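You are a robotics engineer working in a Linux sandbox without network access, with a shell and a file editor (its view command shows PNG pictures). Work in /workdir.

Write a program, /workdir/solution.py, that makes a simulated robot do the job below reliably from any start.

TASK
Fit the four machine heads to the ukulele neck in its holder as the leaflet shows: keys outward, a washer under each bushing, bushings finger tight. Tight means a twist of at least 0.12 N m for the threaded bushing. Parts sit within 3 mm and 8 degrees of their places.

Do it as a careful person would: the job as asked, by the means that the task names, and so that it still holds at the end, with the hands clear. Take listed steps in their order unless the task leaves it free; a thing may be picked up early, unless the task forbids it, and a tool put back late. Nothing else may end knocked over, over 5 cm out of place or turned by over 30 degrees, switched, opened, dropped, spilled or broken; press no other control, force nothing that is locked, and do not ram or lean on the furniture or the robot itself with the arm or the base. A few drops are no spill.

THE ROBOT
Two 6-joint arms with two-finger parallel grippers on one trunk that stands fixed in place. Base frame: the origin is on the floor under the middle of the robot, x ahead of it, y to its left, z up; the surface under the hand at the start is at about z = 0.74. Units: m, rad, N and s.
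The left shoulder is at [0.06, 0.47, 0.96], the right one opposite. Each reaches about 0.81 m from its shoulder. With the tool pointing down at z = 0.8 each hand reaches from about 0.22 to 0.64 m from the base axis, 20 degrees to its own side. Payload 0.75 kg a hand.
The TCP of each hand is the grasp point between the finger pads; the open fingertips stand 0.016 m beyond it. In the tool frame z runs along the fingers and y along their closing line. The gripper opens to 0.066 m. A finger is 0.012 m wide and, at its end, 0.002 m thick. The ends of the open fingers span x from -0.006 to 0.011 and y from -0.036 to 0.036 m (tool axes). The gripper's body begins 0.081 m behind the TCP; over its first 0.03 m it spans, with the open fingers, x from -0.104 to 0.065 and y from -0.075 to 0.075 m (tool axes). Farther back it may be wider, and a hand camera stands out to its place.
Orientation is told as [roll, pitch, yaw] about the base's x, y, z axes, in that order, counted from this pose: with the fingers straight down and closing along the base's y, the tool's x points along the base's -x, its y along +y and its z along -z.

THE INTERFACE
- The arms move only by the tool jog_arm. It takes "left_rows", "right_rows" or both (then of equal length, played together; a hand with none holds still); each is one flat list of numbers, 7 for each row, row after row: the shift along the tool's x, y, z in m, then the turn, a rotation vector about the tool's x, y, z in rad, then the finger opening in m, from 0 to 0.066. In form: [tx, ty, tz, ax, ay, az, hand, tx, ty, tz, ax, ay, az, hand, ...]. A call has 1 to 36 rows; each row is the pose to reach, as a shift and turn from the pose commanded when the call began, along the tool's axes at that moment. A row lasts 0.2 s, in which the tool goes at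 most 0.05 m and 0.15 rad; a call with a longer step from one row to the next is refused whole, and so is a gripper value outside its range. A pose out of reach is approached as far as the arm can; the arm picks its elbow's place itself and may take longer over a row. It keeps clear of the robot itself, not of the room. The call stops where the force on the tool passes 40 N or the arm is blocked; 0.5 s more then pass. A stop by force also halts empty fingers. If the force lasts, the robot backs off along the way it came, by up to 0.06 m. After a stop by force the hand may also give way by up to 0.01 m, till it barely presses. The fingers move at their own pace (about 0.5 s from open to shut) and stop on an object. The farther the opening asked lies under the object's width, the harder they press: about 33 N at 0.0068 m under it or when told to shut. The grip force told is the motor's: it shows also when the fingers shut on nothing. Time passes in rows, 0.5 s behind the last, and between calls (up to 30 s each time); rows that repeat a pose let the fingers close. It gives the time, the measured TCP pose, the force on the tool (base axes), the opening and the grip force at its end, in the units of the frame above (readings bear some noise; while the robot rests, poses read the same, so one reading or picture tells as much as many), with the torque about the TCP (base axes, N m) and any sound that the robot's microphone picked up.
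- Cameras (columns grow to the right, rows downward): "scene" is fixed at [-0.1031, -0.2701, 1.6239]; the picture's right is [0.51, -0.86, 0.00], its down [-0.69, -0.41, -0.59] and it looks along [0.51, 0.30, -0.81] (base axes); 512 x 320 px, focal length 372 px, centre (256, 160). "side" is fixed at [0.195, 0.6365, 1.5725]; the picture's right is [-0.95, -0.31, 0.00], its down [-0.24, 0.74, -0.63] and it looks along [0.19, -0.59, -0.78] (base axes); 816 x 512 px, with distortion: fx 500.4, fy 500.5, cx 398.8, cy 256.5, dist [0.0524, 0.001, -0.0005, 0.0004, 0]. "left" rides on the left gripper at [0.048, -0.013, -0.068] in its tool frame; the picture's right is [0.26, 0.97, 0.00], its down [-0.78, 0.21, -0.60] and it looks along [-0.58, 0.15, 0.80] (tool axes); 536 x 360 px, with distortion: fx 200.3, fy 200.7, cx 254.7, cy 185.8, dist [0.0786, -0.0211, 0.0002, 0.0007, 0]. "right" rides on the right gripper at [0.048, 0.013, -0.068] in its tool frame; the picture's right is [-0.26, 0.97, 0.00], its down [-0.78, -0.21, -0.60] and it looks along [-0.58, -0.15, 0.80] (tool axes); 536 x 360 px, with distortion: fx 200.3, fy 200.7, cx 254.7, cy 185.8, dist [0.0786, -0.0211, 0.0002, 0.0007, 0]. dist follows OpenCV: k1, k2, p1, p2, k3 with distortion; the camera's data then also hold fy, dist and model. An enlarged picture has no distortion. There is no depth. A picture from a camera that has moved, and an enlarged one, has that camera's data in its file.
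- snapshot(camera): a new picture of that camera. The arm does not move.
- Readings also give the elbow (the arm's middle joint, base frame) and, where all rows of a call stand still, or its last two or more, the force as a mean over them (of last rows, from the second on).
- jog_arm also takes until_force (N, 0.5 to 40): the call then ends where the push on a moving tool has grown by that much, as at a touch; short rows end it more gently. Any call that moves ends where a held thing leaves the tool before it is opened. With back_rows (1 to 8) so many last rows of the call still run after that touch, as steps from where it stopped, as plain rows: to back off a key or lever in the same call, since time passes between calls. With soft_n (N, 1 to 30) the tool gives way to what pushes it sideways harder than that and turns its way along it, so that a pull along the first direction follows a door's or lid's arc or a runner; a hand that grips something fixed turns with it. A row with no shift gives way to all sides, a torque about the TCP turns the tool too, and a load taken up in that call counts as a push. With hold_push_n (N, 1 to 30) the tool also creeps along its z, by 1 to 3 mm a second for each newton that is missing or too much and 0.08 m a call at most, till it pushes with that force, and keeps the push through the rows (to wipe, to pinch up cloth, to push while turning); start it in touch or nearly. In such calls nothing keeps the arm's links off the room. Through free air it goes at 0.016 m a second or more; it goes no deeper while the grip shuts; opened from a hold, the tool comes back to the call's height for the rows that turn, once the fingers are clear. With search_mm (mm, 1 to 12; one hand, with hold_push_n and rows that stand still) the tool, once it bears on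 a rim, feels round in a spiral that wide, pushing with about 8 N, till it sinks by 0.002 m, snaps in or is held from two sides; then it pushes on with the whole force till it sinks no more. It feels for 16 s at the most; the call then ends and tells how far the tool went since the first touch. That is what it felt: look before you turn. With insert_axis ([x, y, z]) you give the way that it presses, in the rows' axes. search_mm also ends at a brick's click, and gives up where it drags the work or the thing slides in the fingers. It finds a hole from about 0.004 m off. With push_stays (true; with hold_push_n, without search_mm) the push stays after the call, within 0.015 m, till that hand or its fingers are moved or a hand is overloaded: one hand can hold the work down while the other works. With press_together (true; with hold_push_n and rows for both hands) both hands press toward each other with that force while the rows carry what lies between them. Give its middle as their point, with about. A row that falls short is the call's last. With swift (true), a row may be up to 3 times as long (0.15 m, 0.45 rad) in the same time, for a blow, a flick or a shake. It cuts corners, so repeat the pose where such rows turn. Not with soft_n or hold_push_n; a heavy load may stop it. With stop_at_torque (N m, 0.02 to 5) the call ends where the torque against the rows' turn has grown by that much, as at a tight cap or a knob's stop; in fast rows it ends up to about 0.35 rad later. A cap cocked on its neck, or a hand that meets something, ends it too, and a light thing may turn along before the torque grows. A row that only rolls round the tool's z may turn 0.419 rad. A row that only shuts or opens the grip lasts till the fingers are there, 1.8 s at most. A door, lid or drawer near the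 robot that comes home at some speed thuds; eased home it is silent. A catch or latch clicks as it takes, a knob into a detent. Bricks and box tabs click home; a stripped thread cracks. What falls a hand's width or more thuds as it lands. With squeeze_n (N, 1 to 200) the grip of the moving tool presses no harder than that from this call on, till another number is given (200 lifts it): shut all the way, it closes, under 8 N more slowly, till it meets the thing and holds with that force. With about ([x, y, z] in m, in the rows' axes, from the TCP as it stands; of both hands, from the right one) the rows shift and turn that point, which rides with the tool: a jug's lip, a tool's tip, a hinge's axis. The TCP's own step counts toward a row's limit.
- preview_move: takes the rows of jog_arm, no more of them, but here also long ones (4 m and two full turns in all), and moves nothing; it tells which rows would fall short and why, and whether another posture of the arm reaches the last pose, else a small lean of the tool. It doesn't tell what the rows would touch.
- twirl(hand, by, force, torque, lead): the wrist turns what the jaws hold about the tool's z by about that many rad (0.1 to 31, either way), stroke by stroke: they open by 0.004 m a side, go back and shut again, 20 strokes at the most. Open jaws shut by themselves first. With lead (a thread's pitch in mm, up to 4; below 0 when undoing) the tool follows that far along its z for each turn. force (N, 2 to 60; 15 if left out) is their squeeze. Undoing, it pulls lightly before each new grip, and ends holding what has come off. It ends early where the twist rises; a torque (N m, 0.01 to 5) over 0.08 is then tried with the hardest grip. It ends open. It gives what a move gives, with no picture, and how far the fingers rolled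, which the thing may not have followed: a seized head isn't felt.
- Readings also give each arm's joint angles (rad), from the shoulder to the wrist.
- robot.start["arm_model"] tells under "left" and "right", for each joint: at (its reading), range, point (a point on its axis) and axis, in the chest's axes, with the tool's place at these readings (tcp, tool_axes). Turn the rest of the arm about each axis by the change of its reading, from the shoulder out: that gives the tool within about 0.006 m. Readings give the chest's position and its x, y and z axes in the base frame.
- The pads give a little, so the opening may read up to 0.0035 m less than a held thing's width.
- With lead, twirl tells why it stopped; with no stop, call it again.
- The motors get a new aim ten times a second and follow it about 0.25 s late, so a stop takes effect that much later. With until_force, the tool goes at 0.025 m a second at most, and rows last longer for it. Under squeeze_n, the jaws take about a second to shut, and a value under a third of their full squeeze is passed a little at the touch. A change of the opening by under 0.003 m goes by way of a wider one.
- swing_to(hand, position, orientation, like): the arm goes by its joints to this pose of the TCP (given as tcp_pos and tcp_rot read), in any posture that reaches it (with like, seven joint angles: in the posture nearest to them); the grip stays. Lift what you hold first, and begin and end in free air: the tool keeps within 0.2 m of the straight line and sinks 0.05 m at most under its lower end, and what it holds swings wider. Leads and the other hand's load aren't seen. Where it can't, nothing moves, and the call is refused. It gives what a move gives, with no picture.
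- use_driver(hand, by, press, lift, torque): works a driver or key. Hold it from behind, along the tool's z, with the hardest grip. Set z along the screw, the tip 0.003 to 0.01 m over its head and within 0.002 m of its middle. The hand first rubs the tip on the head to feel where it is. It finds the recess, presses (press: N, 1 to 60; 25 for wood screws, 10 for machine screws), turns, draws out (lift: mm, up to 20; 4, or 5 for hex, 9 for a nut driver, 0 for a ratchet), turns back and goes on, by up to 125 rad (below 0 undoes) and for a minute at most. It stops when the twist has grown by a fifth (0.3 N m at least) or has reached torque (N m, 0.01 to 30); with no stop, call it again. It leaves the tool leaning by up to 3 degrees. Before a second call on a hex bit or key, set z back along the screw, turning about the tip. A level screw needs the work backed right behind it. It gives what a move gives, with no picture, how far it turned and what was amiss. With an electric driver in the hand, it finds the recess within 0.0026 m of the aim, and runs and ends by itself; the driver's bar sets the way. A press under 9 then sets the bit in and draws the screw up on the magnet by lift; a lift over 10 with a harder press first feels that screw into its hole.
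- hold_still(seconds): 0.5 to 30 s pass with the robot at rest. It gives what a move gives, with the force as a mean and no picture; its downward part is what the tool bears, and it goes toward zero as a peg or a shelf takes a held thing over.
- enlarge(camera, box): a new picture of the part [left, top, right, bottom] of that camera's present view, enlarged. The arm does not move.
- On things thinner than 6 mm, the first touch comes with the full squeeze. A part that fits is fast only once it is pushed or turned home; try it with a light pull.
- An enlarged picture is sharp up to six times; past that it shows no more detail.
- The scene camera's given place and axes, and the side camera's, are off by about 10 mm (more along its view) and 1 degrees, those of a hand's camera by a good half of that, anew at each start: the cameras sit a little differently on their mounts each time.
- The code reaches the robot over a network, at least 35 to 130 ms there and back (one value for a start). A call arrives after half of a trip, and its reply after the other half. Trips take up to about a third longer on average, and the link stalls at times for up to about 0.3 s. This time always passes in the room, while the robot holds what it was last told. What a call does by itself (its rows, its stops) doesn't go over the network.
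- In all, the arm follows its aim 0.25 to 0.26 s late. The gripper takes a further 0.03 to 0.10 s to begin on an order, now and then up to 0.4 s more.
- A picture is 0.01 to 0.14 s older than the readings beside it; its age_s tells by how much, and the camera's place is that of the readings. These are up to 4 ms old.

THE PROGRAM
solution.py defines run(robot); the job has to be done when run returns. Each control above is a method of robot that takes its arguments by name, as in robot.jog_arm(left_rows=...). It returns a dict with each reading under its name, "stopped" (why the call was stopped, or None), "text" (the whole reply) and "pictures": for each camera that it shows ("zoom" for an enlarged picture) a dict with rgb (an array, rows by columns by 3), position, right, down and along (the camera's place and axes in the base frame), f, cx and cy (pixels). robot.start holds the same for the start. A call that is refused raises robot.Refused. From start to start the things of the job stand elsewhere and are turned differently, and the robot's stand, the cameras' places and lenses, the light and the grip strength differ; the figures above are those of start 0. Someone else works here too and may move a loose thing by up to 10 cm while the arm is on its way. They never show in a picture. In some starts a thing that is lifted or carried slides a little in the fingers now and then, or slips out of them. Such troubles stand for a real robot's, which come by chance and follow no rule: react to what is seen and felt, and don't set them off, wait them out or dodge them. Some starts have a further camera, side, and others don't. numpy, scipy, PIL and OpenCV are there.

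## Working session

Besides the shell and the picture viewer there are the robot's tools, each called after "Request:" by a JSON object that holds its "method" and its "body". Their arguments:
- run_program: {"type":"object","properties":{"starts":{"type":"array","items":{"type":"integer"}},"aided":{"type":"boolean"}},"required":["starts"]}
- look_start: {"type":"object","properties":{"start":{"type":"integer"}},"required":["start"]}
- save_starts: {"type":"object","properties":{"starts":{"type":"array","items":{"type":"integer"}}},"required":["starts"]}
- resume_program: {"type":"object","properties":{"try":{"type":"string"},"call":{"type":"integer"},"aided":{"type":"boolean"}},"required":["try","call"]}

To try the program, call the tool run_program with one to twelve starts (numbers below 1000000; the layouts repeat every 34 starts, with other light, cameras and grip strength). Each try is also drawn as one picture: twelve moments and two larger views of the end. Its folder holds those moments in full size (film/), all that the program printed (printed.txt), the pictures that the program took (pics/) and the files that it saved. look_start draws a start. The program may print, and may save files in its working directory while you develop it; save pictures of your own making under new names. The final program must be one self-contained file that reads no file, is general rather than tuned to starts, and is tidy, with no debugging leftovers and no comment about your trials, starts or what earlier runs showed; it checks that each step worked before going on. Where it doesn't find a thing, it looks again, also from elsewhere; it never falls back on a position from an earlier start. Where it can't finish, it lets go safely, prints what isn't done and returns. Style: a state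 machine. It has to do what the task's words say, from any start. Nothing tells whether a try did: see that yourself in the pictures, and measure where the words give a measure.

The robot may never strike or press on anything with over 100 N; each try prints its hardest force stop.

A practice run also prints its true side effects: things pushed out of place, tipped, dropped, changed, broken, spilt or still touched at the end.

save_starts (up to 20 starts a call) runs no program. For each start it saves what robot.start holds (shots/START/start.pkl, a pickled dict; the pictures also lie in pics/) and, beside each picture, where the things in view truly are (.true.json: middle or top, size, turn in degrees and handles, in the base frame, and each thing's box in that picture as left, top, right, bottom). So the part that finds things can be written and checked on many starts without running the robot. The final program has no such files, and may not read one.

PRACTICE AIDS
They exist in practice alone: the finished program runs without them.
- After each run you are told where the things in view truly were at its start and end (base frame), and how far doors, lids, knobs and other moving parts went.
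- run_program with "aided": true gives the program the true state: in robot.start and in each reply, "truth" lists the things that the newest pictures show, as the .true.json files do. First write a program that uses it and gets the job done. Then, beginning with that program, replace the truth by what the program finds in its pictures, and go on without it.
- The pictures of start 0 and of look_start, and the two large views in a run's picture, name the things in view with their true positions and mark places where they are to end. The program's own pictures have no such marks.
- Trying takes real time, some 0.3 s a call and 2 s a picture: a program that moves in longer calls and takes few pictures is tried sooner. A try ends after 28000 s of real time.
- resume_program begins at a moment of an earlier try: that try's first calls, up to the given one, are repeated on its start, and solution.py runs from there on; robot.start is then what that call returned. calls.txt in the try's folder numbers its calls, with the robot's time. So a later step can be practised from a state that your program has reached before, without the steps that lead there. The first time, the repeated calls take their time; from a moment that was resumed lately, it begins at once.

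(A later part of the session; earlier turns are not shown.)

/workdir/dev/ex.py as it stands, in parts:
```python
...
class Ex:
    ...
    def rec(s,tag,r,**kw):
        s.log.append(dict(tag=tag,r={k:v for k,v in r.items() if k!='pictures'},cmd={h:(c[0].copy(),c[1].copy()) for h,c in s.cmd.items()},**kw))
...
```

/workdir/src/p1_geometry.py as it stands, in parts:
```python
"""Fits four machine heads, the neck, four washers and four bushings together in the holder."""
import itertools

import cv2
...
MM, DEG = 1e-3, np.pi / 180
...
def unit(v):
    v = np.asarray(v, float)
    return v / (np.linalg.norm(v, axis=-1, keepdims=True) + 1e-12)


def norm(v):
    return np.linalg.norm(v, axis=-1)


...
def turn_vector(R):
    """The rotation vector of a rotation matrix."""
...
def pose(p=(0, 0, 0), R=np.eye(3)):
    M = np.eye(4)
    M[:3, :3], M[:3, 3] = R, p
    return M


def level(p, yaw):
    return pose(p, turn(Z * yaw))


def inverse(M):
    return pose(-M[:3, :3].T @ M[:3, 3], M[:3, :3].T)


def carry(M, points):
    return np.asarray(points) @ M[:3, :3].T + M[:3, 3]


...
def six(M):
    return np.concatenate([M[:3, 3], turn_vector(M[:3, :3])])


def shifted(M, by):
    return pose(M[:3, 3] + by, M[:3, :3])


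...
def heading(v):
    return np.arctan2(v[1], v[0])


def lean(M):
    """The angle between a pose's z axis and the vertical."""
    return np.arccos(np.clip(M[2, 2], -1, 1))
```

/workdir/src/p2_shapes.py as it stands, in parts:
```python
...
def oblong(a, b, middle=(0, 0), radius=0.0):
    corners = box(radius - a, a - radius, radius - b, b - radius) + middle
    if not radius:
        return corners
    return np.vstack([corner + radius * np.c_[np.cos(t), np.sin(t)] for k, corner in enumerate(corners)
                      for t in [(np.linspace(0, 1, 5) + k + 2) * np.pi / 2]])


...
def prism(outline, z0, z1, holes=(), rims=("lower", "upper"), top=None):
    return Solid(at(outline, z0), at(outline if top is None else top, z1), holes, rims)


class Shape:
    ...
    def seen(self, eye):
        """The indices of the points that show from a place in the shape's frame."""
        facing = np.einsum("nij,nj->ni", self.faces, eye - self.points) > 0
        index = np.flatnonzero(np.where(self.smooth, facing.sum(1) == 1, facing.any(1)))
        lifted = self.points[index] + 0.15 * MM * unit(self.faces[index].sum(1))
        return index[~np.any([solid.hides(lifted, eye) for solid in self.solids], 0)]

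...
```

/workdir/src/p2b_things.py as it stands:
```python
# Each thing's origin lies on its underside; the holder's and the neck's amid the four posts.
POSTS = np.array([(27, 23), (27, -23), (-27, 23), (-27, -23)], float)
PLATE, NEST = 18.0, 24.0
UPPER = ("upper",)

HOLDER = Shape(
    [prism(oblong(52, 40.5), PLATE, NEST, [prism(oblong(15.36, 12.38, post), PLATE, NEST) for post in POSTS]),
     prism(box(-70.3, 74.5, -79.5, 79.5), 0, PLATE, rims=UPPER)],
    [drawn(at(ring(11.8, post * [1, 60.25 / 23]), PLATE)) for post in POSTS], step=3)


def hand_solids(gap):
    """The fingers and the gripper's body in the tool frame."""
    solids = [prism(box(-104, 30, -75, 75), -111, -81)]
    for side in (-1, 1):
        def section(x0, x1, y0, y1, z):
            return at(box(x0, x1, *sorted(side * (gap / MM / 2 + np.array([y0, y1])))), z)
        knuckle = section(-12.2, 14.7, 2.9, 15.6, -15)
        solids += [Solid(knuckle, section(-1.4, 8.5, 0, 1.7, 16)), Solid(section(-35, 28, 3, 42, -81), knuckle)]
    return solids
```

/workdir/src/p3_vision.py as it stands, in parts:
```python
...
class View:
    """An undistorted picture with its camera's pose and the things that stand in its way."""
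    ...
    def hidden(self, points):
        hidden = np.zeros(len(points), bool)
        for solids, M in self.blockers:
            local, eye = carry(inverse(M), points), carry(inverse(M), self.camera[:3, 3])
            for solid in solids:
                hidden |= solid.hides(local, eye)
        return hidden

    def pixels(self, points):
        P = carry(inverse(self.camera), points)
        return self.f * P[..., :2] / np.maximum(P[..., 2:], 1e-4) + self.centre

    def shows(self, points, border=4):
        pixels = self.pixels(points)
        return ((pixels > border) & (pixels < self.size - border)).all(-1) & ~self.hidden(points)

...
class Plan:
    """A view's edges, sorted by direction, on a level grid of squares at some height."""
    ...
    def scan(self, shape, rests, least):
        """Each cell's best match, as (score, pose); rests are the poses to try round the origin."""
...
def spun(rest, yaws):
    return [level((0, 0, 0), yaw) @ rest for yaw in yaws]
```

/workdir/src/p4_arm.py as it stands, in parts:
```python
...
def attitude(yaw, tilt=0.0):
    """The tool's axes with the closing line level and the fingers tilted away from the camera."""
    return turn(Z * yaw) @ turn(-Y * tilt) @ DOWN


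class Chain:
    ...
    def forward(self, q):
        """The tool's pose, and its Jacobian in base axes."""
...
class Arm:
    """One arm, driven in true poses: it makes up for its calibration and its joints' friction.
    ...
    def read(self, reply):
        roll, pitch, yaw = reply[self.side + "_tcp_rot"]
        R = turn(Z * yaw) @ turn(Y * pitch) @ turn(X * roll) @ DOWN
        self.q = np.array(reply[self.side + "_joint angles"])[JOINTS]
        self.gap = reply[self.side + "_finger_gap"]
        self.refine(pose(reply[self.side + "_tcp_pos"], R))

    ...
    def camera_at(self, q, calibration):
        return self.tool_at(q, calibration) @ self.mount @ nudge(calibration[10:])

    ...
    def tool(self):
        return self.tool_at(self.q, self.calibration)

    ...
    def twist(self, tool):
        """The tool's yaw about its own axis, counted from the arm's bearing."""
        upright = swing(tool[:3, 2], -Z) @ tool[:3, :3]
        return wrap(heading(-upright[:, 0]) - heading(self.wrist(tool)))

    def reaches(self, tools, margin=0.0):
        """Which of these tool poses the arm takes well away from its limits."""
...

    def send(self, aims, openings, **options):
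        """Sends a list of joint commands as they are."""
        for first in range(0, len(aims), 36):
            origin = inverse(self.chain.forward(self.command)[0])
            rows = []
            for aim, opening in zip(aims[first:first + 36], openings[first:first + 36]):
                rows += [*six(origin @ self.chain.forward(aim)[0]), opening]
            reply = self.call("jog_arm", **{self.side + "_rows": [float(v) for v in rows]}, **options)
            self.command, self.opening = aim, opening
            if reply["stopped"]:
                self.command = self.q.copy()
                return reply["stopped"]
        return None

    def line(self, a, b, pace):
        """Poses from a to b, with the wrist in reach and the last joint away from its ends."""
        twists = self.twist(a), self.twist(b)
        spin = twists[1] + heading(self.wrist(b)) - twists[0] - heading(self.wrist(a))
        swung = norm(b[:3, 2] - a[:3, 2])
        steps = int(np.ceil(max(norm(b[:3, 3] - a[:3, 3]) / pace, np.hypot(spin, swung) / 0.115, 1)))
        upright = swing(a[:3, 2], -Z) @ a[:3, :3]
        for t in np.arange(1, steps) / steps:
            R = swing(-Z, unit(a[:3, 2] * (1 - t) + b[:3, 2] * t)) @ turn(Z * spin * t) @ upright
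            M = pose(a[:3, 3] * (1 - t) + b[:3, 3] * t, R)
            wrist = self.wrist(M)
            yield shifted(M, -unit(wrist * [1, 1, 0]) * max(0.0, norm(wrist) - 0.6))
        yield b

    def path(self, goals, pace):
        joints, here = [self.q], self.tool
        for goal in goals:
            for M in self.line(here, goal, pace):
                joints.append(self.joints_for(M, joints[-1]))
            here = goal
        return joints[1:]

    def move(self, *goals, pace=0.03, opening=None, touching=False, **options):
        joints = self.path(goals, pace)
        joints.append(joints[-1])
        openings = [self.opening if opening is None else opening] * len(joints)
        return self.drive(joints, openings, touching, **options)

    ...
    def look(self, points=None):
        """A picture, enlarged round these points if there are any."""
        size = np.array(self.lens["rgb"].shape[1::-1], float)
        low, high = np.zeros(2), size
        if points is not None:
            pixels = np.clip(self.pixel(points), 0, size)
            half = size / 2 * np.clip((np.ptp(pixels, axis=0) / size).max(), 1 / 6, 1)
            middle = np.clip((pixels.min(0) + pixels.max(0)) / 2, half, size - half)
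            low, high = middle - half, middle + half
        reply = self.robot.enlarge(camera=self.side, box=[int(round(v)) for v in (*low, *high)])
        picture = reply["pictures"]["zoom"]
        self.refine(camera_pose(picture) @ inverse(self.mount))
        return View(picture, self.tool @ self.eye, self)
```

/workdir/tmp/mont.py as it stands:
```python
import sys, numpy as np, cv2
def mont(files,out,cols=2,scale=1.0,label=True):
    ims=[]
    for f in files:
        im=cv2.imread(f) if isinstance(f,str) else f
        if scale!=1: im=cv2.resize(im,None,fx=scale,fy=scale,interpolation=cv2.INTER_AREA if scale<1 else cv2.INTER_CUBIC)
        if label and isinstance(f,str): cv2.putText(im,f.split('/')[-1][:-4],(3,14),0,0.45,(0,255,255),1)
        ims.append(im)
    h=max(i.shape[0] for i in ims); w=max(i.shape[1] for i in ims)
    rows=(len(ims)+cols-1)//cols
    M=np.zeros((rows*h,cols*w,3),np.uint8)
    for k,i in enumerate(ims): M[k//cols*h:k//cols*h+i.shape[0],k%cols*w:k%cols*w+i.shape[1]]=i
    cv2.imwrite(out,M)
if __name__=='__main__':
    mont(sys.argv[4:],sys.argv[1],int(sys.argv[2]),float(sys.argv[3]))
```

```bash
cd /workdir; sed -i 's/box(-104, 30, -75, 75)/box(-104, 65, -75, 75)/' src/p2b_things.py
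cat > build.py <<'E'
"""build.py [final | tail.py]: joins src/p*.py; with a tail it adds the recorder and that experiment"""
import glob, sys
body=''.join(open(f).read().rstrip('\n')+'\n\n\n' for f in sorted(glob.glob('/workdir/src/p*.py'))).rstrip('\n')+'\n'
open('/workdir/dev/lib.py','w').write(body)
if len(sys.argv)>1:
    if sys.argv[1]!='final':
        body='import os\nos.environ["OMP_NUM_THREADS"]=os.environ["OPENBLAS_NUM_THREADS"]="1"\n'+body+'\n\n'+open('/workdir/dev/rec.py').read()+'\n\n'+open(sys.argv[1]).read()+'\n\nrun=recorded(run)\n'
    open('/workdir/solution.py','w').write(body)
E
cat > dev/rec.py <<'E'
import pickle, time, traceback, sys
np.set_printoptions(suppress=True,linewidth=200,precision=2)
cv2.setNumThreads(1)
_log=None; _rec=None
def log(*a):
    print(f'[{_rec.n if _rec else 0}]',*a,file=_log or sys.stdout,flush=True)
def keep(name,data):
    with open(name+'.pkl','ab') as f: pickle.dump(data,f)
def loadall(name):
    out=[]
    with open(name,'rb') as f:
        while 1:
            try: out.append(pickle.load(f))
            except EOFError: return out
def _pack(r):
    r=dict(r); r['pictures']={k:{**p,'rgb':cv2.imencode('.png',np.ascontiguousarray(p['rgb']),[16,1])[1]} for k,p in r.get('pictures',{}).items()}; return r
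def unpack(r):
    r=dict(r); r['pictures']={k:{**p,'rgb':cv2.imdecode(p['rgb'],1)} for k,p in r.get('pictures',{}).items()}; return r
class Recorder:
    def __init__(s,robot):
        s.robot=robot; s.start=robot.start; s.Refused=robot.Refused; s.n=0; s.last=robot.start; keep('rec',('start',{},_pack(robot.start)))
    def __getattr__(s,name):
        def call(**kw):
            try: r=getattr(s.robot,name)(**kw)
            except s.Refused as e:
                log('REFUSED',name,e); keep('rec',(name,kw,None)); raise
            s.n+=1; keep('rec',(name,kw,_pack(r))); s.last=r
            if r.get('stopped'): log('stopped:',r['stopped'])
            return r
        return call
class Replay:
    class Refused(Exception): pass
    class End(BaseException): pass
    def __init__(s,path,end=10**9):
        global _rec
        s.L=loadall(path+'/rec.pkl'); s.start=unpack(s.L[0][2]); s.n=0; s.k=0; s.end=end; _rec=s
    def __getattr__(s,name):
        def call(**kw):
            s.k+=1
            if s.k>=len(s.L) or s.n>=s.end: raise s.End()
            n,k,r=s.L[s.k]
            if n!=name: print('diverged',n,name); raise s.End()
            if r is None: raise s.Refused()
            s.n+=1; s.last=r; return unpack(r)
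        return call
def recorded(f):
    def go(robot):
        global _log,_rec
        _log=open('log.txt','w'); _rec=Recorder(robot); t=time.time()
        try: f(_rec)
        except Exception: traceback.print_exc(); traceback.print_exc(file=_log)
        log('end; real',round(time.time()-t),'cpu',round(time.process_time()))
    return go
E
cat > dev/dv.py <<'E'
import os
os.environ["OMP_NUM_THREADS"]=os.environ["OPENBLAS_NUM_THREADS"]="1"
import sys; sys.path[:0]=['/workdir/dev','/workdir/tmp']
os.system('python3 /workdir/build.py')
exec(compile(open('/workdir/dev/lib.py').read(),'/workdir/dev/lib.py','exec'))
exec(open('/workdir/dev/rec.py').read())
from mont import mont
def draw(v,shape,M,im=None,col=(0,255,0),k=1,r=12):
    im=cv2.resize(v.rgb[...,::-1].copy(),None,fx=k,fy=k,interpolation=cv2.INTER_CUBIC) if im is None else im
    if shape is None: return im
    P=carry(M,shape.points[shape.seen(carry(inverse(M),v.camera[:3,3]))]); P=P[v.shows(P)]
    for u in v.pixels(P): cv2.circle(im,(int((u[0]+.5)*k*16-8),int((u[1]+.5)*k*16-8)),r,col,-1,cv2.LINE_AA,4)
    return im
def masked(v):
    g=np.dstack(np.meshgrid(np.arange(0,v.size[0],3),np.arange(0,v.size[1],3))).reshape(-1,2)
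    h=v.hidden(carry(v.camera,np.c_[(g-v.centre)/v.f,np.ones(len(g))]*0.3)); im=v.rgb[...,::-1].copy(); im[g[h,1],g[h,0]]=(0,0,255); return im
E
cat > tmp/t1.py <<'E'
exec(open('/workdir/dev/dv.py').read())
D=pickle.load(open('tmp/views7.pkl','rb'))['fing']
ims=[]
for k in (0,4,10,12,16,22):
    d=D[k]; v=View(d[0],d[1],[(hand_solids(d[3]),d[2])]); v.rgb=((v.rgb/255)**0.5*255).astype(np.uint8); ims.append(masked(v))
mont(ims,'tmp/m.png',3,1)
E
python3 tmp/t1.py
```

```text
(no output)
```

View /workdir/tmp/m.png

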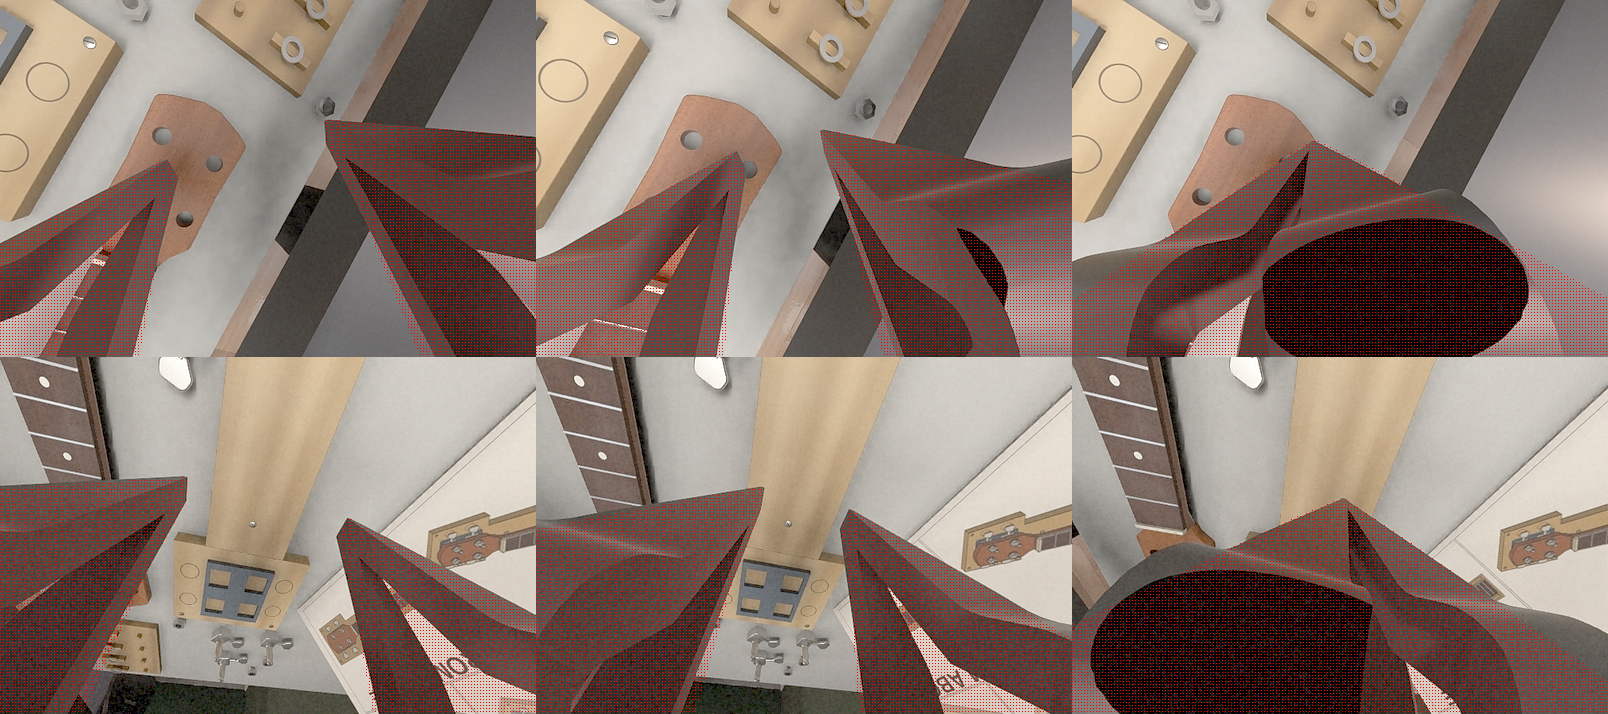

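```bash
cd /workdir; cat > src/p5_bench.py <<'E'
# ---------------------------------------------------------------------------------------------
# The room that the hands move in
# ---------------------------------------------------------------------------------------------


def lattice(solid, step):
    """Points all over a four-sided solid."""
    def between(a, b):
        count = int(np.ceil(norm(b - a).max() / step)) + 1
        return np.linspace(a, b, count)
    layers = between(solid.lower, solid.upper)
    return np.vstack([between(between(a, b), between(d, c)).reshape(-1, 3) for a, b, c, d in layers])


@functools.lru_cache(32)
def hand_points(gap):
    """The fingertips, finely, and the rest of the hand up to the wrist, coarsely."""
    body, *fingers = hand_solids(gap)
    camera, wrist = prism(box(30, 75, -35, 35), -100, -55), prism(oblong(45, 45), -240, -111)
    tips = np.vstack([lattice(solid, 5 * MM) for solid in fingers[::2]])
    rest = np.vstack([lattice(solid, 24 * MM) for solid in [body, camera, wrist] + fingers[1::2]])
    return tips, rest[rest[:, 2] < -20 * MM]


class Terrain:
    """A height map of what stands on the table."""

    LOW, GRAIN, SIZE = np.array([-0.2, -0.8]), 2 * MM, (600, 800)

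    def __init__(self, table, things):
        heights = np.full(self.SIZE, table, np.float32)
        blocks = sorted((carry(M, solid.corners) for solids, M in things for solid in solids),
                        key=lambda corners: corners[:, 2].max())
        for corners in blocks:
            squares = np.round((corners[:, :2] - self.LOW)[:, ::-1] / self.GRAIN * 16).astype(np.int32)
            cv2.fillConvexPoly(heights, cv2.convexHull(squares), max(table, float(corners[:, 2].max())), shift=4)
        self.fine, self.coarse = (cv2.dilate(heights, cv2.getStructuringElement(cv2.MORPH_ELLIPSE, (n, n)))
                                  for n in (3, 15))

    def above(self, points, heights):
        squares = np.round((points[..., :2] - self.LOW) / self.GRAIN).astype(int)
        squares = np.clip(squares, 0, np.array(self.SIZE) - 1)
        return points[..., 2] - heights[squares[..., 0], squares[..., 1]]

    def room(self, poses, points, fine=False):
        """For each pose, how far it may sink before one of its points meets something."""
        placed = points @ np.swapaxes(poses[..., :3, :3], -1, -2) + poses[..., None, :3, 3]
        return self.above(placed, self.fine if fine else self.coarse).min(-1)

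    def hand_room(self, tools, gap, fine=False):
        tips, rest = hand_points(round(gap, 3))
        return np.minimum(self.room(tools, tips, fine), self.room(tools, rest) - 6 * MM)


def route(arm, goal, terrain, load=None, margin=12 * MM):
    """Tool poses that lead up, across and down to the goal, no higher than they need be."""
    start, routes = arm.tool, []
    for back in (0.0, 0.08, 0.16):
        line = np.array([start, *arm.line(start, goal, 15 * MM)])
        steps = np.arange(len(line))
        line[:, 0, 3] -= back * np.sin(np.pi * steps / steps[-1])
        for _ in range(3):
            room = terrain.hand_room(line, arm.opening)
            if load is not None:
                room = np.minimum(room, terrain.room(line, load))
            needed = line[:, 2, 3] + np.maximum(margin - room, 0)
            slack = 8 * MM * np.maximum(abs(steps - steps[:, None]) - 2, 0)
            line[:, 2, 3] = np.maximum(line[:, 2, 3], (np.where(room < margin, needed, 0) - slack).max(1))
            line = np.array([arm.within_reach(M) for M in line])
        routes.append((line[:, 2, 3].max() + back / 2, line))
        if line[:, 2, 3].max() < max(start[2, 3], goal[2, 3]) + 0.08:
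            break
    line = min(routes, key=lambda pair: pair[0])[1]
    across = [line[0]]
    for M, after in zip(line[1:-1], line[2:]):
        step = six(inverse(across[-1]) @ after)
        if norm(step[:3]) > 0.04 or norm(step[3:]) > 0.115:
            across.append(M)
    return [line[0], *across, line[-1], line[-1], goal]


def vantage(arm, point, distance, yaw, tilt, off=22 * DEG):
    """The tool pose whose camera has the point at that distance, that far off the fingers' line."""
    R, eye = attitude(yaw, tilt), arm.eye[:3, 3]
    sight = unit([-np.sin(off), -eye[1] / 0.12, np.cos(off)])
    return pose(point - R @ (eye + distance * sight), R)


class Calibration:
    """Finds both arms' calibrations and the holder's pose from their sightings of the holder."""

    def __init__(self, arms, holder):
        self.arms, self.sightings = arms, []
        self.first = np.r_[holder[:3, 3], heading(holder[:, 0])]
        self.values = np.r_[self.first, np.zeros(32)]
        self.spread = np.r_[0.05, 0.05, 4 * MM, 0.3, Arm.SPREAD, Arm.SPREAD]

    @property
    def holder(self):
        return level(self.values[:3], self.values[3])

    def add(self, arm, view, fit):
        axes = np.kron(np.eye(2), view.camera[:3, :3])
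        doubt = np.linalg.inv(axes.T @ fit.information @ axes + np.eye(6))
        doubt += np.diag([0.1 * MM] * 3 + [0.04 * DEG] * 3) ** 2
        self.sightings.append((self.arms.index(arm), arm.q.copy(), inverse(view.camera) @ fit.pose,
                               np.linalg.inv(np.linalg.cholesky(doubt))))
        self.solve()

    def misses(self, values, sighting):
        k, q, seen, whiten = sighting
        camera = self.arms[k].camera_at(q, values[4 + 16 * k:20 + 16 * k])
        expected = inverse(camera) @ level(values[:3], values[3])
        return whiten @ np.r_[expected[:3, 3] - seen[:3, 3], turn_vector(expected[:3, :3] @ seen[:3, :3].T)]

    def solve(self):
        for attempt in range(3):
            H = np.diag(1 / self.spread ** 2)
            g = H @ (self.values - np.r_[self.first, np.zeros(32)])
            for sighting in self.sightings:
                miss, J = self.misses(self.values, sighting), np.zeros((6, 36))
                for i in [0, 1, 2, 3, *range(4 + 16 * sighting[0], 20 + 16 * sighting[0])]:
                    J[:, i] = (self.misses(self.values + 1e-6 * np.eye(36)[i], sighting) - miss) / 1e-6
                weight = 1 / (1 + miss @ miss / 36) if attempt == 2 else 1.0
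                H, g = H + weight * J.T @ J, g + weight * J.T @ miss
            self.values = self.values - np.linalg.solve(H, g)
        for k, arm in enumerate(self.arms):
            arm.calibration = self.values[4 + 16 * k:20 + 16 * k]
E
python3 - <<'E'
import re
p='/workdir/src/p4_arm.py'; s=open(p).read()
s=s.replace('''            M = pose(a[:3, 3] * (1 - t) + b[:3, 3] * t, R)
            wrist = self.wrist(M)
            yield shifted(M, -unit(wrist * [1, 1, 0]) * max(0.0, norm(wrist) - 0.6))
        yield b
''','''            yield self.within_reach(pose(a[:3, 3] * (1 - t) + b[:3, 3] * t, R))
        yield b

    def within_reach(self, tool):
        wrist = self.wrist(tool)
        return shifted(tool, -unit(wrist * [1, 1, 0]) * max(0.0, norm(wrist) - 0.6))
''')
s=s.replace("return View(picture, self.tool @ self.eye, self)","return View(picture, self.tool @ self.eye, [(hand_solids(self.gap), self.tool)])")
s=s.replace("def move(self, *goals, pace=0.03,","def move(self, *goals, pace=0.04,")
open(p,'w').write(s)
p='/workdir/src/p1_geometry.py'; s=open(p).read()
s=s.replace("import itertools\n","import functools\nimport itertools\n"); open(p,'w').write(s)
E
cat > tmp/t2.py <<'E'
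exec(open('/workdir/dev/dv.py').read())
ims=[]
for s in range(20):
    S=pickle.load(open(f'shots/{s}/start.pkl','rb')); 
    class R: start=S
    for h in ('left',):
        a=Arm(R,h); p=S['pictures'][h]
        K=np.array([[p['f'],0,p['cx']-.5],[0,p['fy'],p['cy']-.5],[0,0,1]]); K2=K.copy(); K2[1,1]=p['f']
        v=View({**p,'rgb':cv2.undistort(p['rgb'],K,np.array(p['dist']),None,K2)},a.tool@a.eye,[(hand_solids(a.gap),a.tool)])
        t=time.time(); P=Plan(v,(0.3,-0.25),(0.7,0.25),0.764,2.5*MM); t1=time.time()
        m=P.scan(HOLDER,spun(pose((0,0,.74)),np.arange(0,180,4)*DEG),0.1); t2=time.time()
        f=Fit([v],HOLDER,m[0][1],[0.02]*3+[0.1]*3,[6,5,4,3,2,1.5,1.5,1])
        print(s,[round(x[0],2) for x in m[:3]],m[0][1][:2,3]*1000,round(heading(m[0][1][:,0])/DEG),round(f.quality,2),round(f.length,2),f.pose[:3,3]*1000,round(lean(f.pose)/DEG,1),np.round([t1-t,t2-t1,time.time()-t2],2))
        ims.append(draw(v,HOLDER,f.pose))
mont(ims[:12],'tmp/m.png',4,0.75)
E
python3 tmp/t2.py
```

```text
0 [np.float64(0.78), np.float64(0.37), np.float64(0.34)] [447.5  25. ] 92 0.37 2.05 [446.71  25.82 742.02] 0.9 [0.08 0.21 0.04]
1 [np.float64(0.6), np.float64(0.35), np.float64(0.34)] [492.5  60. ] 92 0.35 1.79 [497.34  59.19 735.18] 0.8 [0.06 0.13 0.04]
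2 [np.float64(0.76), np.float64(0.37), np.float64(0.35)] [442.5   2.5] 88 0.41 2.08 [444.56   5.5  734.33] 3.8 [0.05 0.15 0.05]
3 [np.float64(0.74), np.float64(0.38), np.float64(0.33)] [475.  90.] 92 0.38 2.08 [476.16  91.68 740.19] 6.5 [0.05 0.12 0.04]
4 [np.float64(0.57), np.float64(0.3), np.float64(0.3)] [480.   67.5] 84 0.34 1.63 [487.45  66.87 735.41] 7.2 [0.05 0.09 0.04]
5 [np.float64(0.5), np.float64(0.33), np.float64(0.32)] [552.5   2.5] 92 0.39 1.57 [552.83   2.   738.43] 1.6 [0.05 0.1  0.03]
6 [np.float64(0.64), np.float64(0.38), np.float64(0.37)] [452.5  35. ] 96 0.39 1.82 [448.22  34.37 745.27] 4.0 [0.06 0.09 0.04]
7 [np.float64(0.63), np.float64(0.45), np.float64(0.29)] [415. 130.] 96 0.42 2.12 [419.7  131.82 728.25] 4.9 [0.06 0.09 0.04]
8 [np.float64(0.68), np.float64(0.6), np.float64(0.5)] [495.   57.5] 88 0.37 2.12 [498.9   57.75 735.68] 2.4 [0.05 0.1  0.04]
9 [np.float64(0.58), np.float64(0.35), np.float64(0.31)] [487.5  65. ] 92 0.38 1.53 [490.43  63.65 736.67] 2.2 [0.06 0.1  0.03]
10 [np.float64(0.77), np.float64(0.34), np.float64(0.29)] [447.5  27.5] 88 0.42 2.02 [448.37  30.94 739.99] 1.1 [0.05 0.11 0.04]
11 [np.float64(0.7), np.float64(0.35), np.float64(0.3)] [457.5  15. ] 92 0.43 2.0 [454.88  15.53 744.74] 0.8 [0.05 0.1  0.04]
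12 [np.float64(0.47), np.float64(0.3), np.float64(0.27)] [485.   62.5] 88 0.39 1.41 [480.59  60.72 749.95] 6.8 [0.05 0.09 0.03]
13 [np.float64(0.73), np.float64(0.44), np.float64(0.32)] [460.   37.5] 88 0.44 2.06 [464.6   38.6  732.69] 2.7 [0.05 0.1  0.04]
14 [np.float64(0.62), np.float64(0.37), np.float64(0.29)] [460.  30.] 92 0.35 1.77 [457.48  31.8  742.52] 1.4 [0.05 0.09 0.04]
15 [np.float64(0.78), np.float64(0.41), np.float64(0.34)] [507.5  85. ] 88 0.37 2.16 [507.44  86.46 738.72] 3.3 [0.05 0.09 0.04]
16 [np.float64(0.42), np.float64(0.33), np.float64(0.3)] [522.5 -55. ] 84 0.23 1.68 [530.46 -56.68 729.82] 7.9 [0.06 0.1  0.03]
17 [np.float64(0.45), np.float64(0.34), np.float64(0.31)] [530.  60.] 96 0.28 1.87 [529.3   57.49 743.79] 6.3 [0.05 0.1  0.03]
18 [np.float64(0.74), np.float64(0.59), np.float64(0.33)] [502.5 105. ] 88 0.39 2.01 [496.8  106.26 748.03] 1.5 [0.06 0.09 0.04]
19 [np.float64(0.69), np.float64(0.5), np.float64(0.29)] [492.5  82.5] 92 0.33 2.07 [497.19  83.38 735.35] 1.7 [0.05 0.09 0.04]
```

View /workdir/tmp/m.png

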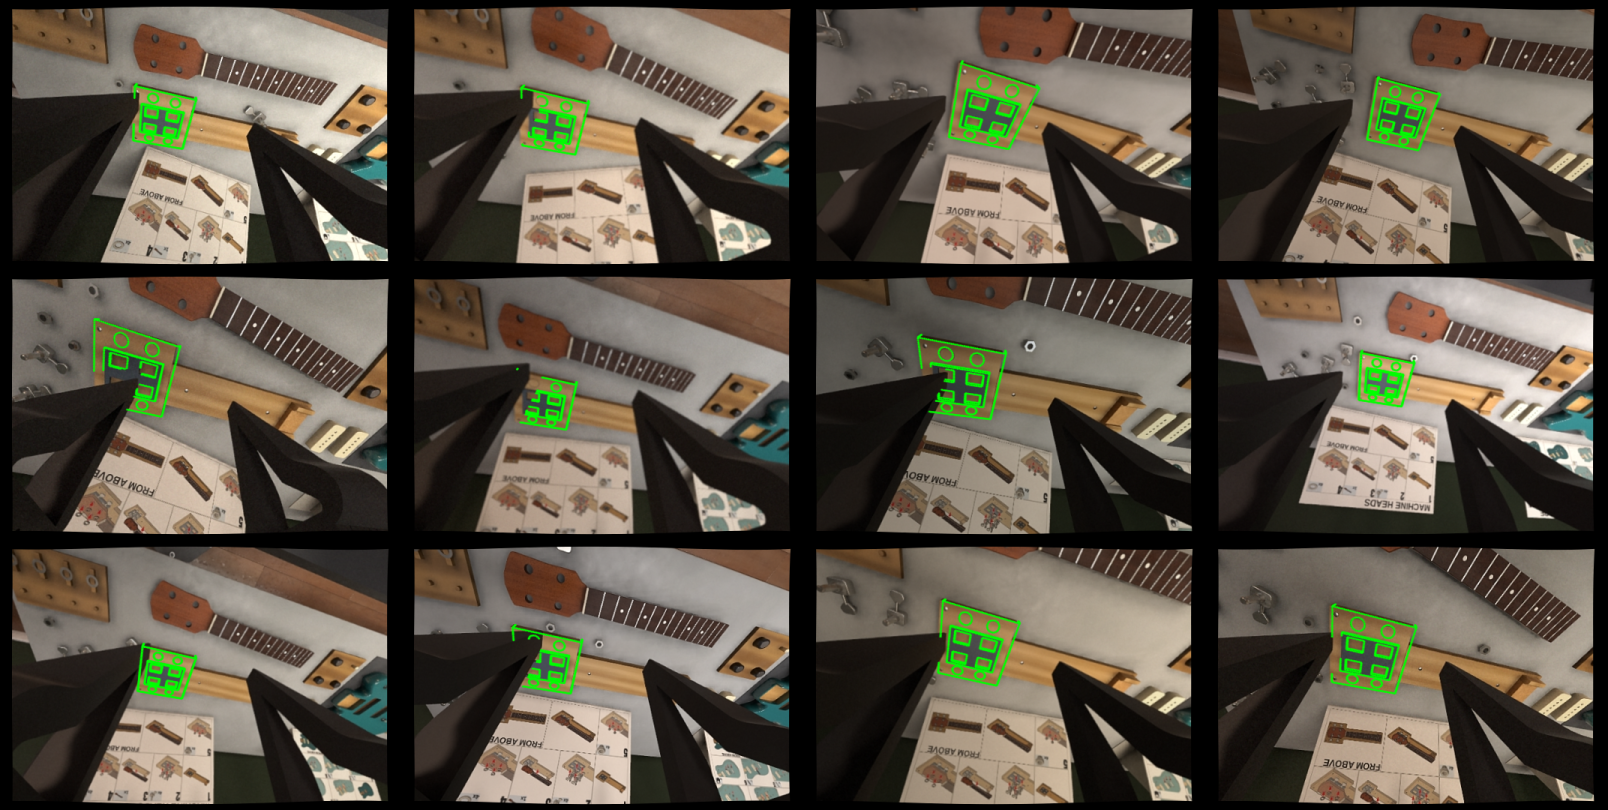

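```bash
cd /workdir; cat > dev/exlib.py <<'E'
def sights(arm,point,distances,terrain,tilts=(-15,0,15,30,42),offs=(15,),margin=25*MM):
    bearing=heading(point-arm.chain.shoulder)
    T=np.array([vantage(arm,point,d,bearing+y*DEG,t*DEG,o*DEG) for d in distances for y in range(-140,141,20) for t in tilts for o in offs])
    return T[arm.reaches(T,0.005)&(terrain.hand_room(T,WIDE)>margin)]
def varied(arm,T,count):
    F=np.c_[T[:,:3,3]*8,T[:,:3,2]*3,[arm.twist(M)*0.6 for M in T]]
    ch=[norm(F-F.mean(0)).argmin()]
    while len(ch)<min(count,len(T)): ch.append(norm(F[:,None]-F[ch]).min(1).argmax())
    return T[ch[:1]+sorted(ch[1:],key=lambda i:F[i,-1])]
def travel(arm,goal,terrain,**k):
    return arm.move(*route(arm,goal,terrain,**k))
def park(arm):
    g=pose((0.3,0.45*arm.sign,1.0),attitude(-0.2*arm.sign))
    arm.move(shifted(arm.tool,Z*max(0,0.95-arm.tool[2,3])),g)
def blk(x0,x1,y0,y1,z1): return prism(box(x0,x1,y0,y1),0,z1)
PLATFORM=([blk(-200,165,-800,800,145)],pose((0,0,0.74)))
def truth(robot,name):
    return [t for t in robot.start['truth'] if t['name']==name]
def truthblocks(robot):
    return [([prism(oblong(t['size'][0]*500,t['size'][1]*500),0,(t['foot_top_z'][1]-.74)*1000)],level((*t['centre'][:2],0.74),t['yaw']*DEG)) for t in robot.start['truth']]
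def calibrate(robot,count=7):
    L,R=arms=[Arm(robot,s) for s in('left','right')]
    park(R)
    L.move(vantage(L,np.array([0.47,0.05,0.76]),0.33,-0.2,5*DEG,25*DEG),opening=WIDE); v=L.look()
    m=Plan(v,(0.3,-0.25),(0.7,0.25),0.764,2.5*MM).scan(HOLDER,spun(pose((0,0,.74)),np.arange(-130,-50,4)*DEG),0.1)
    H=m[0][1]; log('holder',[round(x[0],2) for x in m[:3]],H[:3,3]*1000)
    cal=Calibration(arms,H)
    walls=[blk(H[0,3]*1000+60+k*10,1000,-800,800,60+k*27) for k in range(9)]
    ter=Terrain(0.79,[PLATFORM,(walls,pose((0,0,0.74)))])
    for arm in arms:
        T=varied(arm,sights(arm,cal.holder[:3,3]+Z*NEST*MM,(0.17,0.22,0.28),ter,offs=(14,24)),count)
        for k,g in enumerate(T):
            travel(arm,g,ter); H=cal.holder
            v=arm.look(carry(H,HOLDER.corners*(1.5 if k==0 else 1.1)))
            m=Plan(v,H[:2,3]-0.05,H[:2,3]+0.05,H[2,3]+NEST*MM,2.5*MM).scan(HOLDER,spun(pose((0,0,H[2,3])),heading(H[:,0])+np.arange(-12,13,3)*DEG),0.1)
            f=Fit([v],HOLDER,m[0][1],[0.02]*3+[0.1]*3,[6,5,4,3,2,1.5,1,0.7,0.7])
            e=six(inverse(H)@f.pose)
            if f.quality>0.4: cal.add(arm,v,f)
            log(arm.side,k,'score %.2f q %.2f len %.2f'%(m[0][0],f.quality,f.length),e[:3]*1000,e[3:]/DEG,'miss',norm(g[:3,3]-arm.tool[:3,3]).round(4))
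        park(arm)
    log('chi',[round(float(norm(cal.misses(cal.values,s))),1) for s in cal.sightings]); log(cal.values[:3]*1000,cal.values[3]/DEG)
    for a in arms: log(a.calibration[:10]/DEG,a.calibration[10:13]*1000,a.calibration[13:]/DEG)
    return L,R,cal,walls
def shot(arm,tag,pts=None):
    v=arm.look(pts); keep('views',dict(tag=tag,side=arm.side,pic=dict(rgb=cv2.imencode('.png',v.rgb)[1],f=v.f,cx=v.centre[0]+.5,cy=v.centre[1]+.5),camera=v.camera,tool=arm.tool,gap=arm.gap,q=arm.q,n=_rec.n)); return v
def cube(p,r): return np.array(p)+np.array(list(itertools.product((-1,1),repeat=3)))*r
E
cat > dev/e1.py <<'E'
exec(open('/workdir/dev/exlib.py').read())
def run(robot):
    L,R,cal,walls=calibrate(robot); H=cal.holder; keep('cal',(H,L.calibration,R.calibration))
    ter=Terrain(0.745,[PLATFORM,(walls,pose((0,0,0.74))),([blk(-390,80,-80,80,45)],H)]+truthblocks(robot))
    def around(arm,tag,p,r,dist,n):
        p=np.array(p); T=sights(arm,p,dist,ter,margin=15*MM)
        if not len(T): log('none',tag); return
        for g in varied(arm,T,n): travel(arm,g,ter); shot(arm,tag,cube(p,r))
    near=lambda ts:sorted(ts,key=lambda t:norm(np.array(t['centre'])-[0.4,-0.2,0.75]))
    for t in near(truth(robot,'machine head'))[:1]: around(R,'head',t['centre'],0.028,(0.14,0.17),9)
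    B=truth(robot,'threaded bushing'); log(B)
    for i,t in enumerate(B):
        if t['tilt'] or t is near(B)[0]: around(R,'bush%d'%i,t['centre'],0.013,(0.13,0.15),8)
    around(R,'washer',near(truth(robot,'washer'))[0]['centre'],0.018,(0.13,0.15),7)
    around(R,'board',truth(robot,'washer board')[0]['centre'],0.07,(0.22,),6)
    park(R); t=truth(robot,'bass ukulele neck')[0]; N=level(t['centre'],t['yaw']*DEG)
    for tag,x,r in (('hstock',0.155,0.055),('neckA',0.03,0.06),('neckB',-0.08,0.06),('heel',-0.19,0.05)): around(L,tag,carry(N,[x,0,0.008]),r,(0.18,),7)
    around(L,'cradle',carry(H,[-0.355,0,0.025]),0.045,(0.17,),7); around(L,'tail',carry(H,[-0.15,0,0.018]),0.09,(0.25,),4)
    for y in (-0.1,0.15,0.3):
        for tl in (15,40):
            travel(L,pose((0.38,y+0.1,1.0),attitude(-0.3,tl*DEG)),ter); shot(L,'leaflet')
    travel(L,pose((0.3,0.2,0.98),attitude(-1.6,0)),ter); shot(L,'platform'); travel(L,pose((0.35,0.2,0.9),attitude(-1.6,0)),ter); shot(L,'platform')
    travel(L,pose((0.35,0.1,0.9),attitude(-1.57,65*DEG)),ter)
    for yaw in (0,90,160):
        R.move(pose((0.35,-0.22,0.85),attitude(yaw*DEG,0))); shot(L,'hand'); keep('other',R.tool)
E
python3 build.py dev/e1.py
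```

```text
(no output)
```

Request:
{"method": "run_program", "body": {"starts": [3,4], "aided": true}}

```text
start 3: the program ran to its end; ended at 65 s after 33 calls; force stops 0; side effects: none; picture: runs/008_start3/film.png
truly, at the start (base frame, m): machine head middle [0.395, -0.065, 0.765], turned 102.0 degrees; machine head middle [0.56, -0.092, 0.765], turned 151.0 degrees; machine head middle [0.457, -0.135, 0.765], turned 111.0 degrees; machine head middle [0.419, -0.217, 0.765], turned 43.0 degrees; bass ukulele neck middle [0.267, 0.272, 0.754], turned -83.0 degrees; washer middle [0.265, -0.083, 0.759], turned -90.0 degrees; washer middle [0.265, -0.128, 0.759], turned -90.0 degrees; washer middle [0.265, -0.173, 0.759], turned -90.0 degrees; washer middle [0.265, -0.218, 0.759], turned -90.0 degrees; threaded bushing middle [0.391, -0.124, 0.749], turned -108.0 degrees; threaded bushing middle [0.503, -0.059, 0.747], turned -141.0 degrees; threaded bushing middle [0.21, -0.13, 0.747], turned -22.0 degrees; threaded bushing middle [0.498, -0.228, 0.747], turned 106.0 degrees; washer board middle [0.29, -0.15, 0.749], turned -90.0 degrees; leaflet middle [0.733, 0.086, 0.873], turned -98.0 degrees
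truly, at the end (base frame, m): machine head middle [0.395, -0.065, 0.765], turned 102.0 degrees; machine head middle [0.56, -0.092, 0.765], turned 151.0 degrees; machine head middle [0.457, -0.135, 0.765], turned 111.0 degrees; machine head middle [0.419, -0.217, 0.765], turned 43.0 degrees; bass ukulele neck middle [0.267, 0.272, 0.754], turned -83.0 degrees; washer middle [0.265, -0.083, 0.759], turned -90.0 degrees; washer middle [0.265, -0.128, 0.759], turned -90.0 degrees; washer middle [0.265, -0.173, 0.759], turned -90.0 degrees; washer middle [0.265, -0.218, 0.759], turned -90.0 degrees; threaded bushing middle [0.391, -0.124, 0.749], turned -108.0 degrees; threaded bushing middle [0.503, -0.059, 0.747], turned -141.0 degrees; threaded bushing middle [0.21, -0.13, 0.747], turned -22.0 degrees; threaded bushing middle [0.498, -0.228, 0.747], turned 106.0 degrees; washer board middle [0.29, -0.15, 0.749], turned -90.0 degrees; control knob middle [0.28, 0.55, 0.758], turned -90.0 degrees; control knob middle [0.35, 0.55, 0.758], turned -90.0 degrees
Traceback (most recent call last):
  File "solution.py", line 844, in go
    try: f(_rec)
         ~^^^^^^
  File "solution.py", line 852, in run
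    L,R,cal,walls=calibrate(robot); H=cal.holder; keep('cal',(H,L.calibration,R.calibration))
                  ~~~~~~~~~^^^^^^^
  File "<string>", line 40, in calibrate
  File "<string>", line 14, in park
  File "solution.py", line 620, in move
    return self.drive(joints, openings, touching, **options)
           ~~~~~~~~~~^^^^^^^^^^^^^^^^^^^^^^^^^^^^^^^^^^^^^^^
  File "solution.py", line 573, in drive
    stopped = self.send(aims, openings, **options)
  File "solution.py", line 585, in send
    reply = self.call("jog_arm", **{self.side + "_rows": [float(v) for v in rows]}, **options)
  File "solution.py", line 560, in call
    reply = getattr(self.robot, control)(**options)
  File "solution.py", line 818, in call
    try: r=getattr(s.robot,name)(**kw)
           ~~~~~~~~~~~~~~~~~~~~~^^^^^^
Refused: row 1 steps farther than a row can; nothing moved

start 4: the program ran to its end; ended at 67 s after 33 calls; force stops 0; side effects: none; picture: runs/008_start4/film.png
truly, at the start (base frame, m): machine head middle [0.471, -0.087, 0.765], turned -32.0 degrees; machine head middle [0.652, -0.115, 0.765], turned -52.0 degrees; machine head middle [0.202, 0.054, 0.765], turned -176.0 degrees; machine head middle [0.551, -0.13, 0.765], turned 23.0 degrees; bass ukulele neck middle [0.309, 0.264, 0.754], turned -99.0 degrees; washer middle [0.265, -0.083, 0.759], turned -90.0 degrees; washer middle [0.265, -0.128, 0.759], turned -90.0 degrees; washer middle [0.265, -0.173, 0.759], turned -90.0 degrees; washer middle [0.265, -0.218, 0.759], turned -90.0 degrees; threaded bushing middle [0.248, 0.002, 0.747], turned 178.0 degrees; threaded bushing middle [0.432, -0.046, 0.747], turned 109.0 degrees; threaded bushing middle [0.397, -0.088, 0.747], turned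 89.0 degrees; threaded bushing middle [0.335, -0.007, 0.747], turned 103.0 degrees; washer board middle [0.29, -0.15, 0.749], turned -90.0 degrees; leaflet middle [0.709, 0.209, 0.873], turned -106.0 degrees; control knob middle [0.35, 0.55, 0.758], turned -90.0 degrees
truly, at the end (base frame, m): machine head middle [0.471, -0.087, 0.765], turned -32.0 degrees; machine head middle [0.652, -0.115, 0.765], turned -52.0 degrees; machine head middle [0.202, 0.054, 0.765], turned -176.0 degrees; machine head middle [0.551, -0.13, 0.765], turned 23.0 degrees; bass ukulele neck middle [0.309, 0.264, 0.754], turned -99.0 degrees; washer middle [0.265, -0.083, 0.759], turned -90.0 degrees; washer middle [0.265, -0.128, 0.759], turned -90.0 degrees; washer middle [0.265, -0.173, 0.759], turned -90.0 degrees; washer middle [0.265, -0.218, 0.759], turned -90.0 degrees; threaded bushing middle [0.248, 0.002, 0.747], turned 178.0 degrees; threaded bushing middle [0.432, -0.046, 0.747], turned 109.0 degrees; threaded bushing middle [0.397, -0.088, 0.747], turned 89.0 degrees; threaded bushing middle [0.335, -0.007, 0.747], turned 103.0 degrees; washer board middle [0.29, -0.15, 0.749], turned -90.0 degrees; control knob middle [0.28, 0.55, 0.758], turned -90.0 degrees; control knob middle [0.35, 0.55, 0.758], turned -90.0 degrees
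Traceback (most recent call last):
  File "solution.py", line 844, in go
    try: f(_rec)
         ~^^^^^^
  File "solution.py", line 852, in run
    L,R,cal,walls=calibrate(robot); H=cal.holder; keep('cal',(H,L.calibration,R.calibration))
                  ~~~~~~~~~^^^^^^^
  File "<string>", line 40, in calibrate
  File "<string>", line 14, in park
  File "solution.py", line 620, in move
    return self.drive(joints, openings, touching, **options)
           ~~~~~~~~~~^^^^^^^^^^^^^^^^^^^^^^^^^^^^^^^^^^^^^^^
  File "solution.py", line 573, in drive
    stopped = self.send(aims, openings, **options)
  File "solution.py", line 585, in send
    reply = self.call("jog_arm", **{self.side + "_rows": [float(v) for v in rows]}, **options)
  File "solution.py", line 560, in call
    reply = getattr(self.robot, control)(**options)
  File "solution.py", line 818, in call
    try: r=getattr(s.robot,name)(**kw)
           ~~~~~~~~~~~~~~~~~~~~~^^^^^^
Refused: row 3 steps farther than a row can; nothing moved
```

```bash
cd /workdir; cat runs/008_start3/log.txt | head -20; python3 - <<'E'
p='/workdir/src/p4_arm.py'; s=open(p).read()
old=s[s.index("    def send(self"):s.index("    def line(self")]
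new='''    def send(self, aims, openings, **options):
        """Sends a list of joint commands as they are, but for splitting long steps."""
        steps = [(self.command, self.chain.forward(self.command)[0], self.opening)]
        for aim, opening in zip(aims, openings):
            step = six(inverse(steps[-1][1]) @ self.chain.forward(aim)[0])
            parts = int(max(norm(step[:3]) / 0.047, norm(step[3:]) / 0.14)) + 1
            steps += [(q, self.chain.forward(q)[0], opening) for q in np.linspace(steps[-1][0], aim, parts + 1)[1:]]
        for first in range(1, len(steps), 36):
            origin, batch = inverse(steps[first - 1][1]), steps[first:first + 36]
            rows = [float(value) for _, M, opening in batch for value in (*six(origin @ M), opening)]
            reply = self.call("jog_arm", **{self.side + "_rows": rows}, **options)
            self.command, _, self.opening = batch[-1]
            if reply["stopped"]:
                self.command = self.q.copy()
                return reply["stopped"]
        return None

'''
s=s.replace(old,new); open(p,'w').write(s)
p='/workdir/dev/rec.py'; s=open(p).read()
s=s.replace("except Exception: traceback.print_exc(); traceback.print_exc(file=_log)","except Exception as e: print('EXC',repr(e)); traceback.print_exc(file=_log)"); open(p,'w').write(s)
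E
python3 build.py dev/e1.py
```

```text
[3] holder [np.float64(0.83), np.float64(0.4), np.float64(0.32)] [472.5  87.5 740. ]
[5] left 0 score 0.81 q 0.82 len 1.99 [  2.59 -11.62  -0.78] [ 0.88  2.66 -1.39] miss 0.0073
[7] left 1 score 0.62 q 0.84 len 1.86 [9.32 1.92 0.16] [0.44 1.83 0.37] miss 0.0046
[9] left 2 score 0.77 q 0.85 len 2.04 [ 0.98  0.79 -0.07] [-0.07  0.09  0.06] miss 0.0011
[11] left 3 score 0.59 q 0.89 len 2.01 [-2.11  0.27 -0.82] [-0.02 -0.    0.05] miss 0.0039
[13] left 4 score 0.83 q 0.77 len 1.97 [-0.89  0.28 -1.06] [ 0.03 -0.06  0.19] miss 0.0019
[15] left 5 score 0.79 q 0.79 len 1.70 [ 0.72 -1.2  -0.07] [ 0.03 -0.02 -0.15] miss 0.0029
[17] left 6 score 0.53 q 0.80 len 1.51 [ 0.06 -0.13 -0.72] [0.15 0.24 0.02] miss 0.0038
[20] right 0 score 0.61 q 0.32 len 2.08 [-3.59  1.48  6.85] [ 0.32 -0.99 -3.36] miss 0.0012
[22] right 1 score 0.59 q 0.74 len 2.06 [  0.35 -21.13  -3.05] [-3.58  1.99 -0.02] miss 0.0098
[24] right 2 score 0.81 q 0.77 len 2.07 [ 4.34  0.34 -0.83] [-0.24 -0.63 -0.44] miss 0.0015
[26] right 3 score 0.73 q 0.77 len 1.77 [ 0.48 -0.66 -0.93] [-0.08  0.03  0.04] miss 0.0091
[28] right 4 score 0.73 q 0.75 len 1.88 [-2.32  1.23 -0.33] [-0.04  0.39 -0.07] miss 0.0023
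[30] right 5 score 0.80 q 0.74 len 2.09 [ 0.36  0.24 -0.25] [-0.02  0.21 -0.02] miss 0.0049
[32] right 6 score 0.84 q 0.75 len 2.04 [ 0.26 -0.88 -1.13] [-0.13  0.13 -0.05] miss 0.0056
[32] REFUSED jog_arm row 1 steps farther than a row can; nothing moved
Traceback (most recent call last):
  File "solution.py", line 844, in go
    try: f(_rec)
         ~^^^^^^
```

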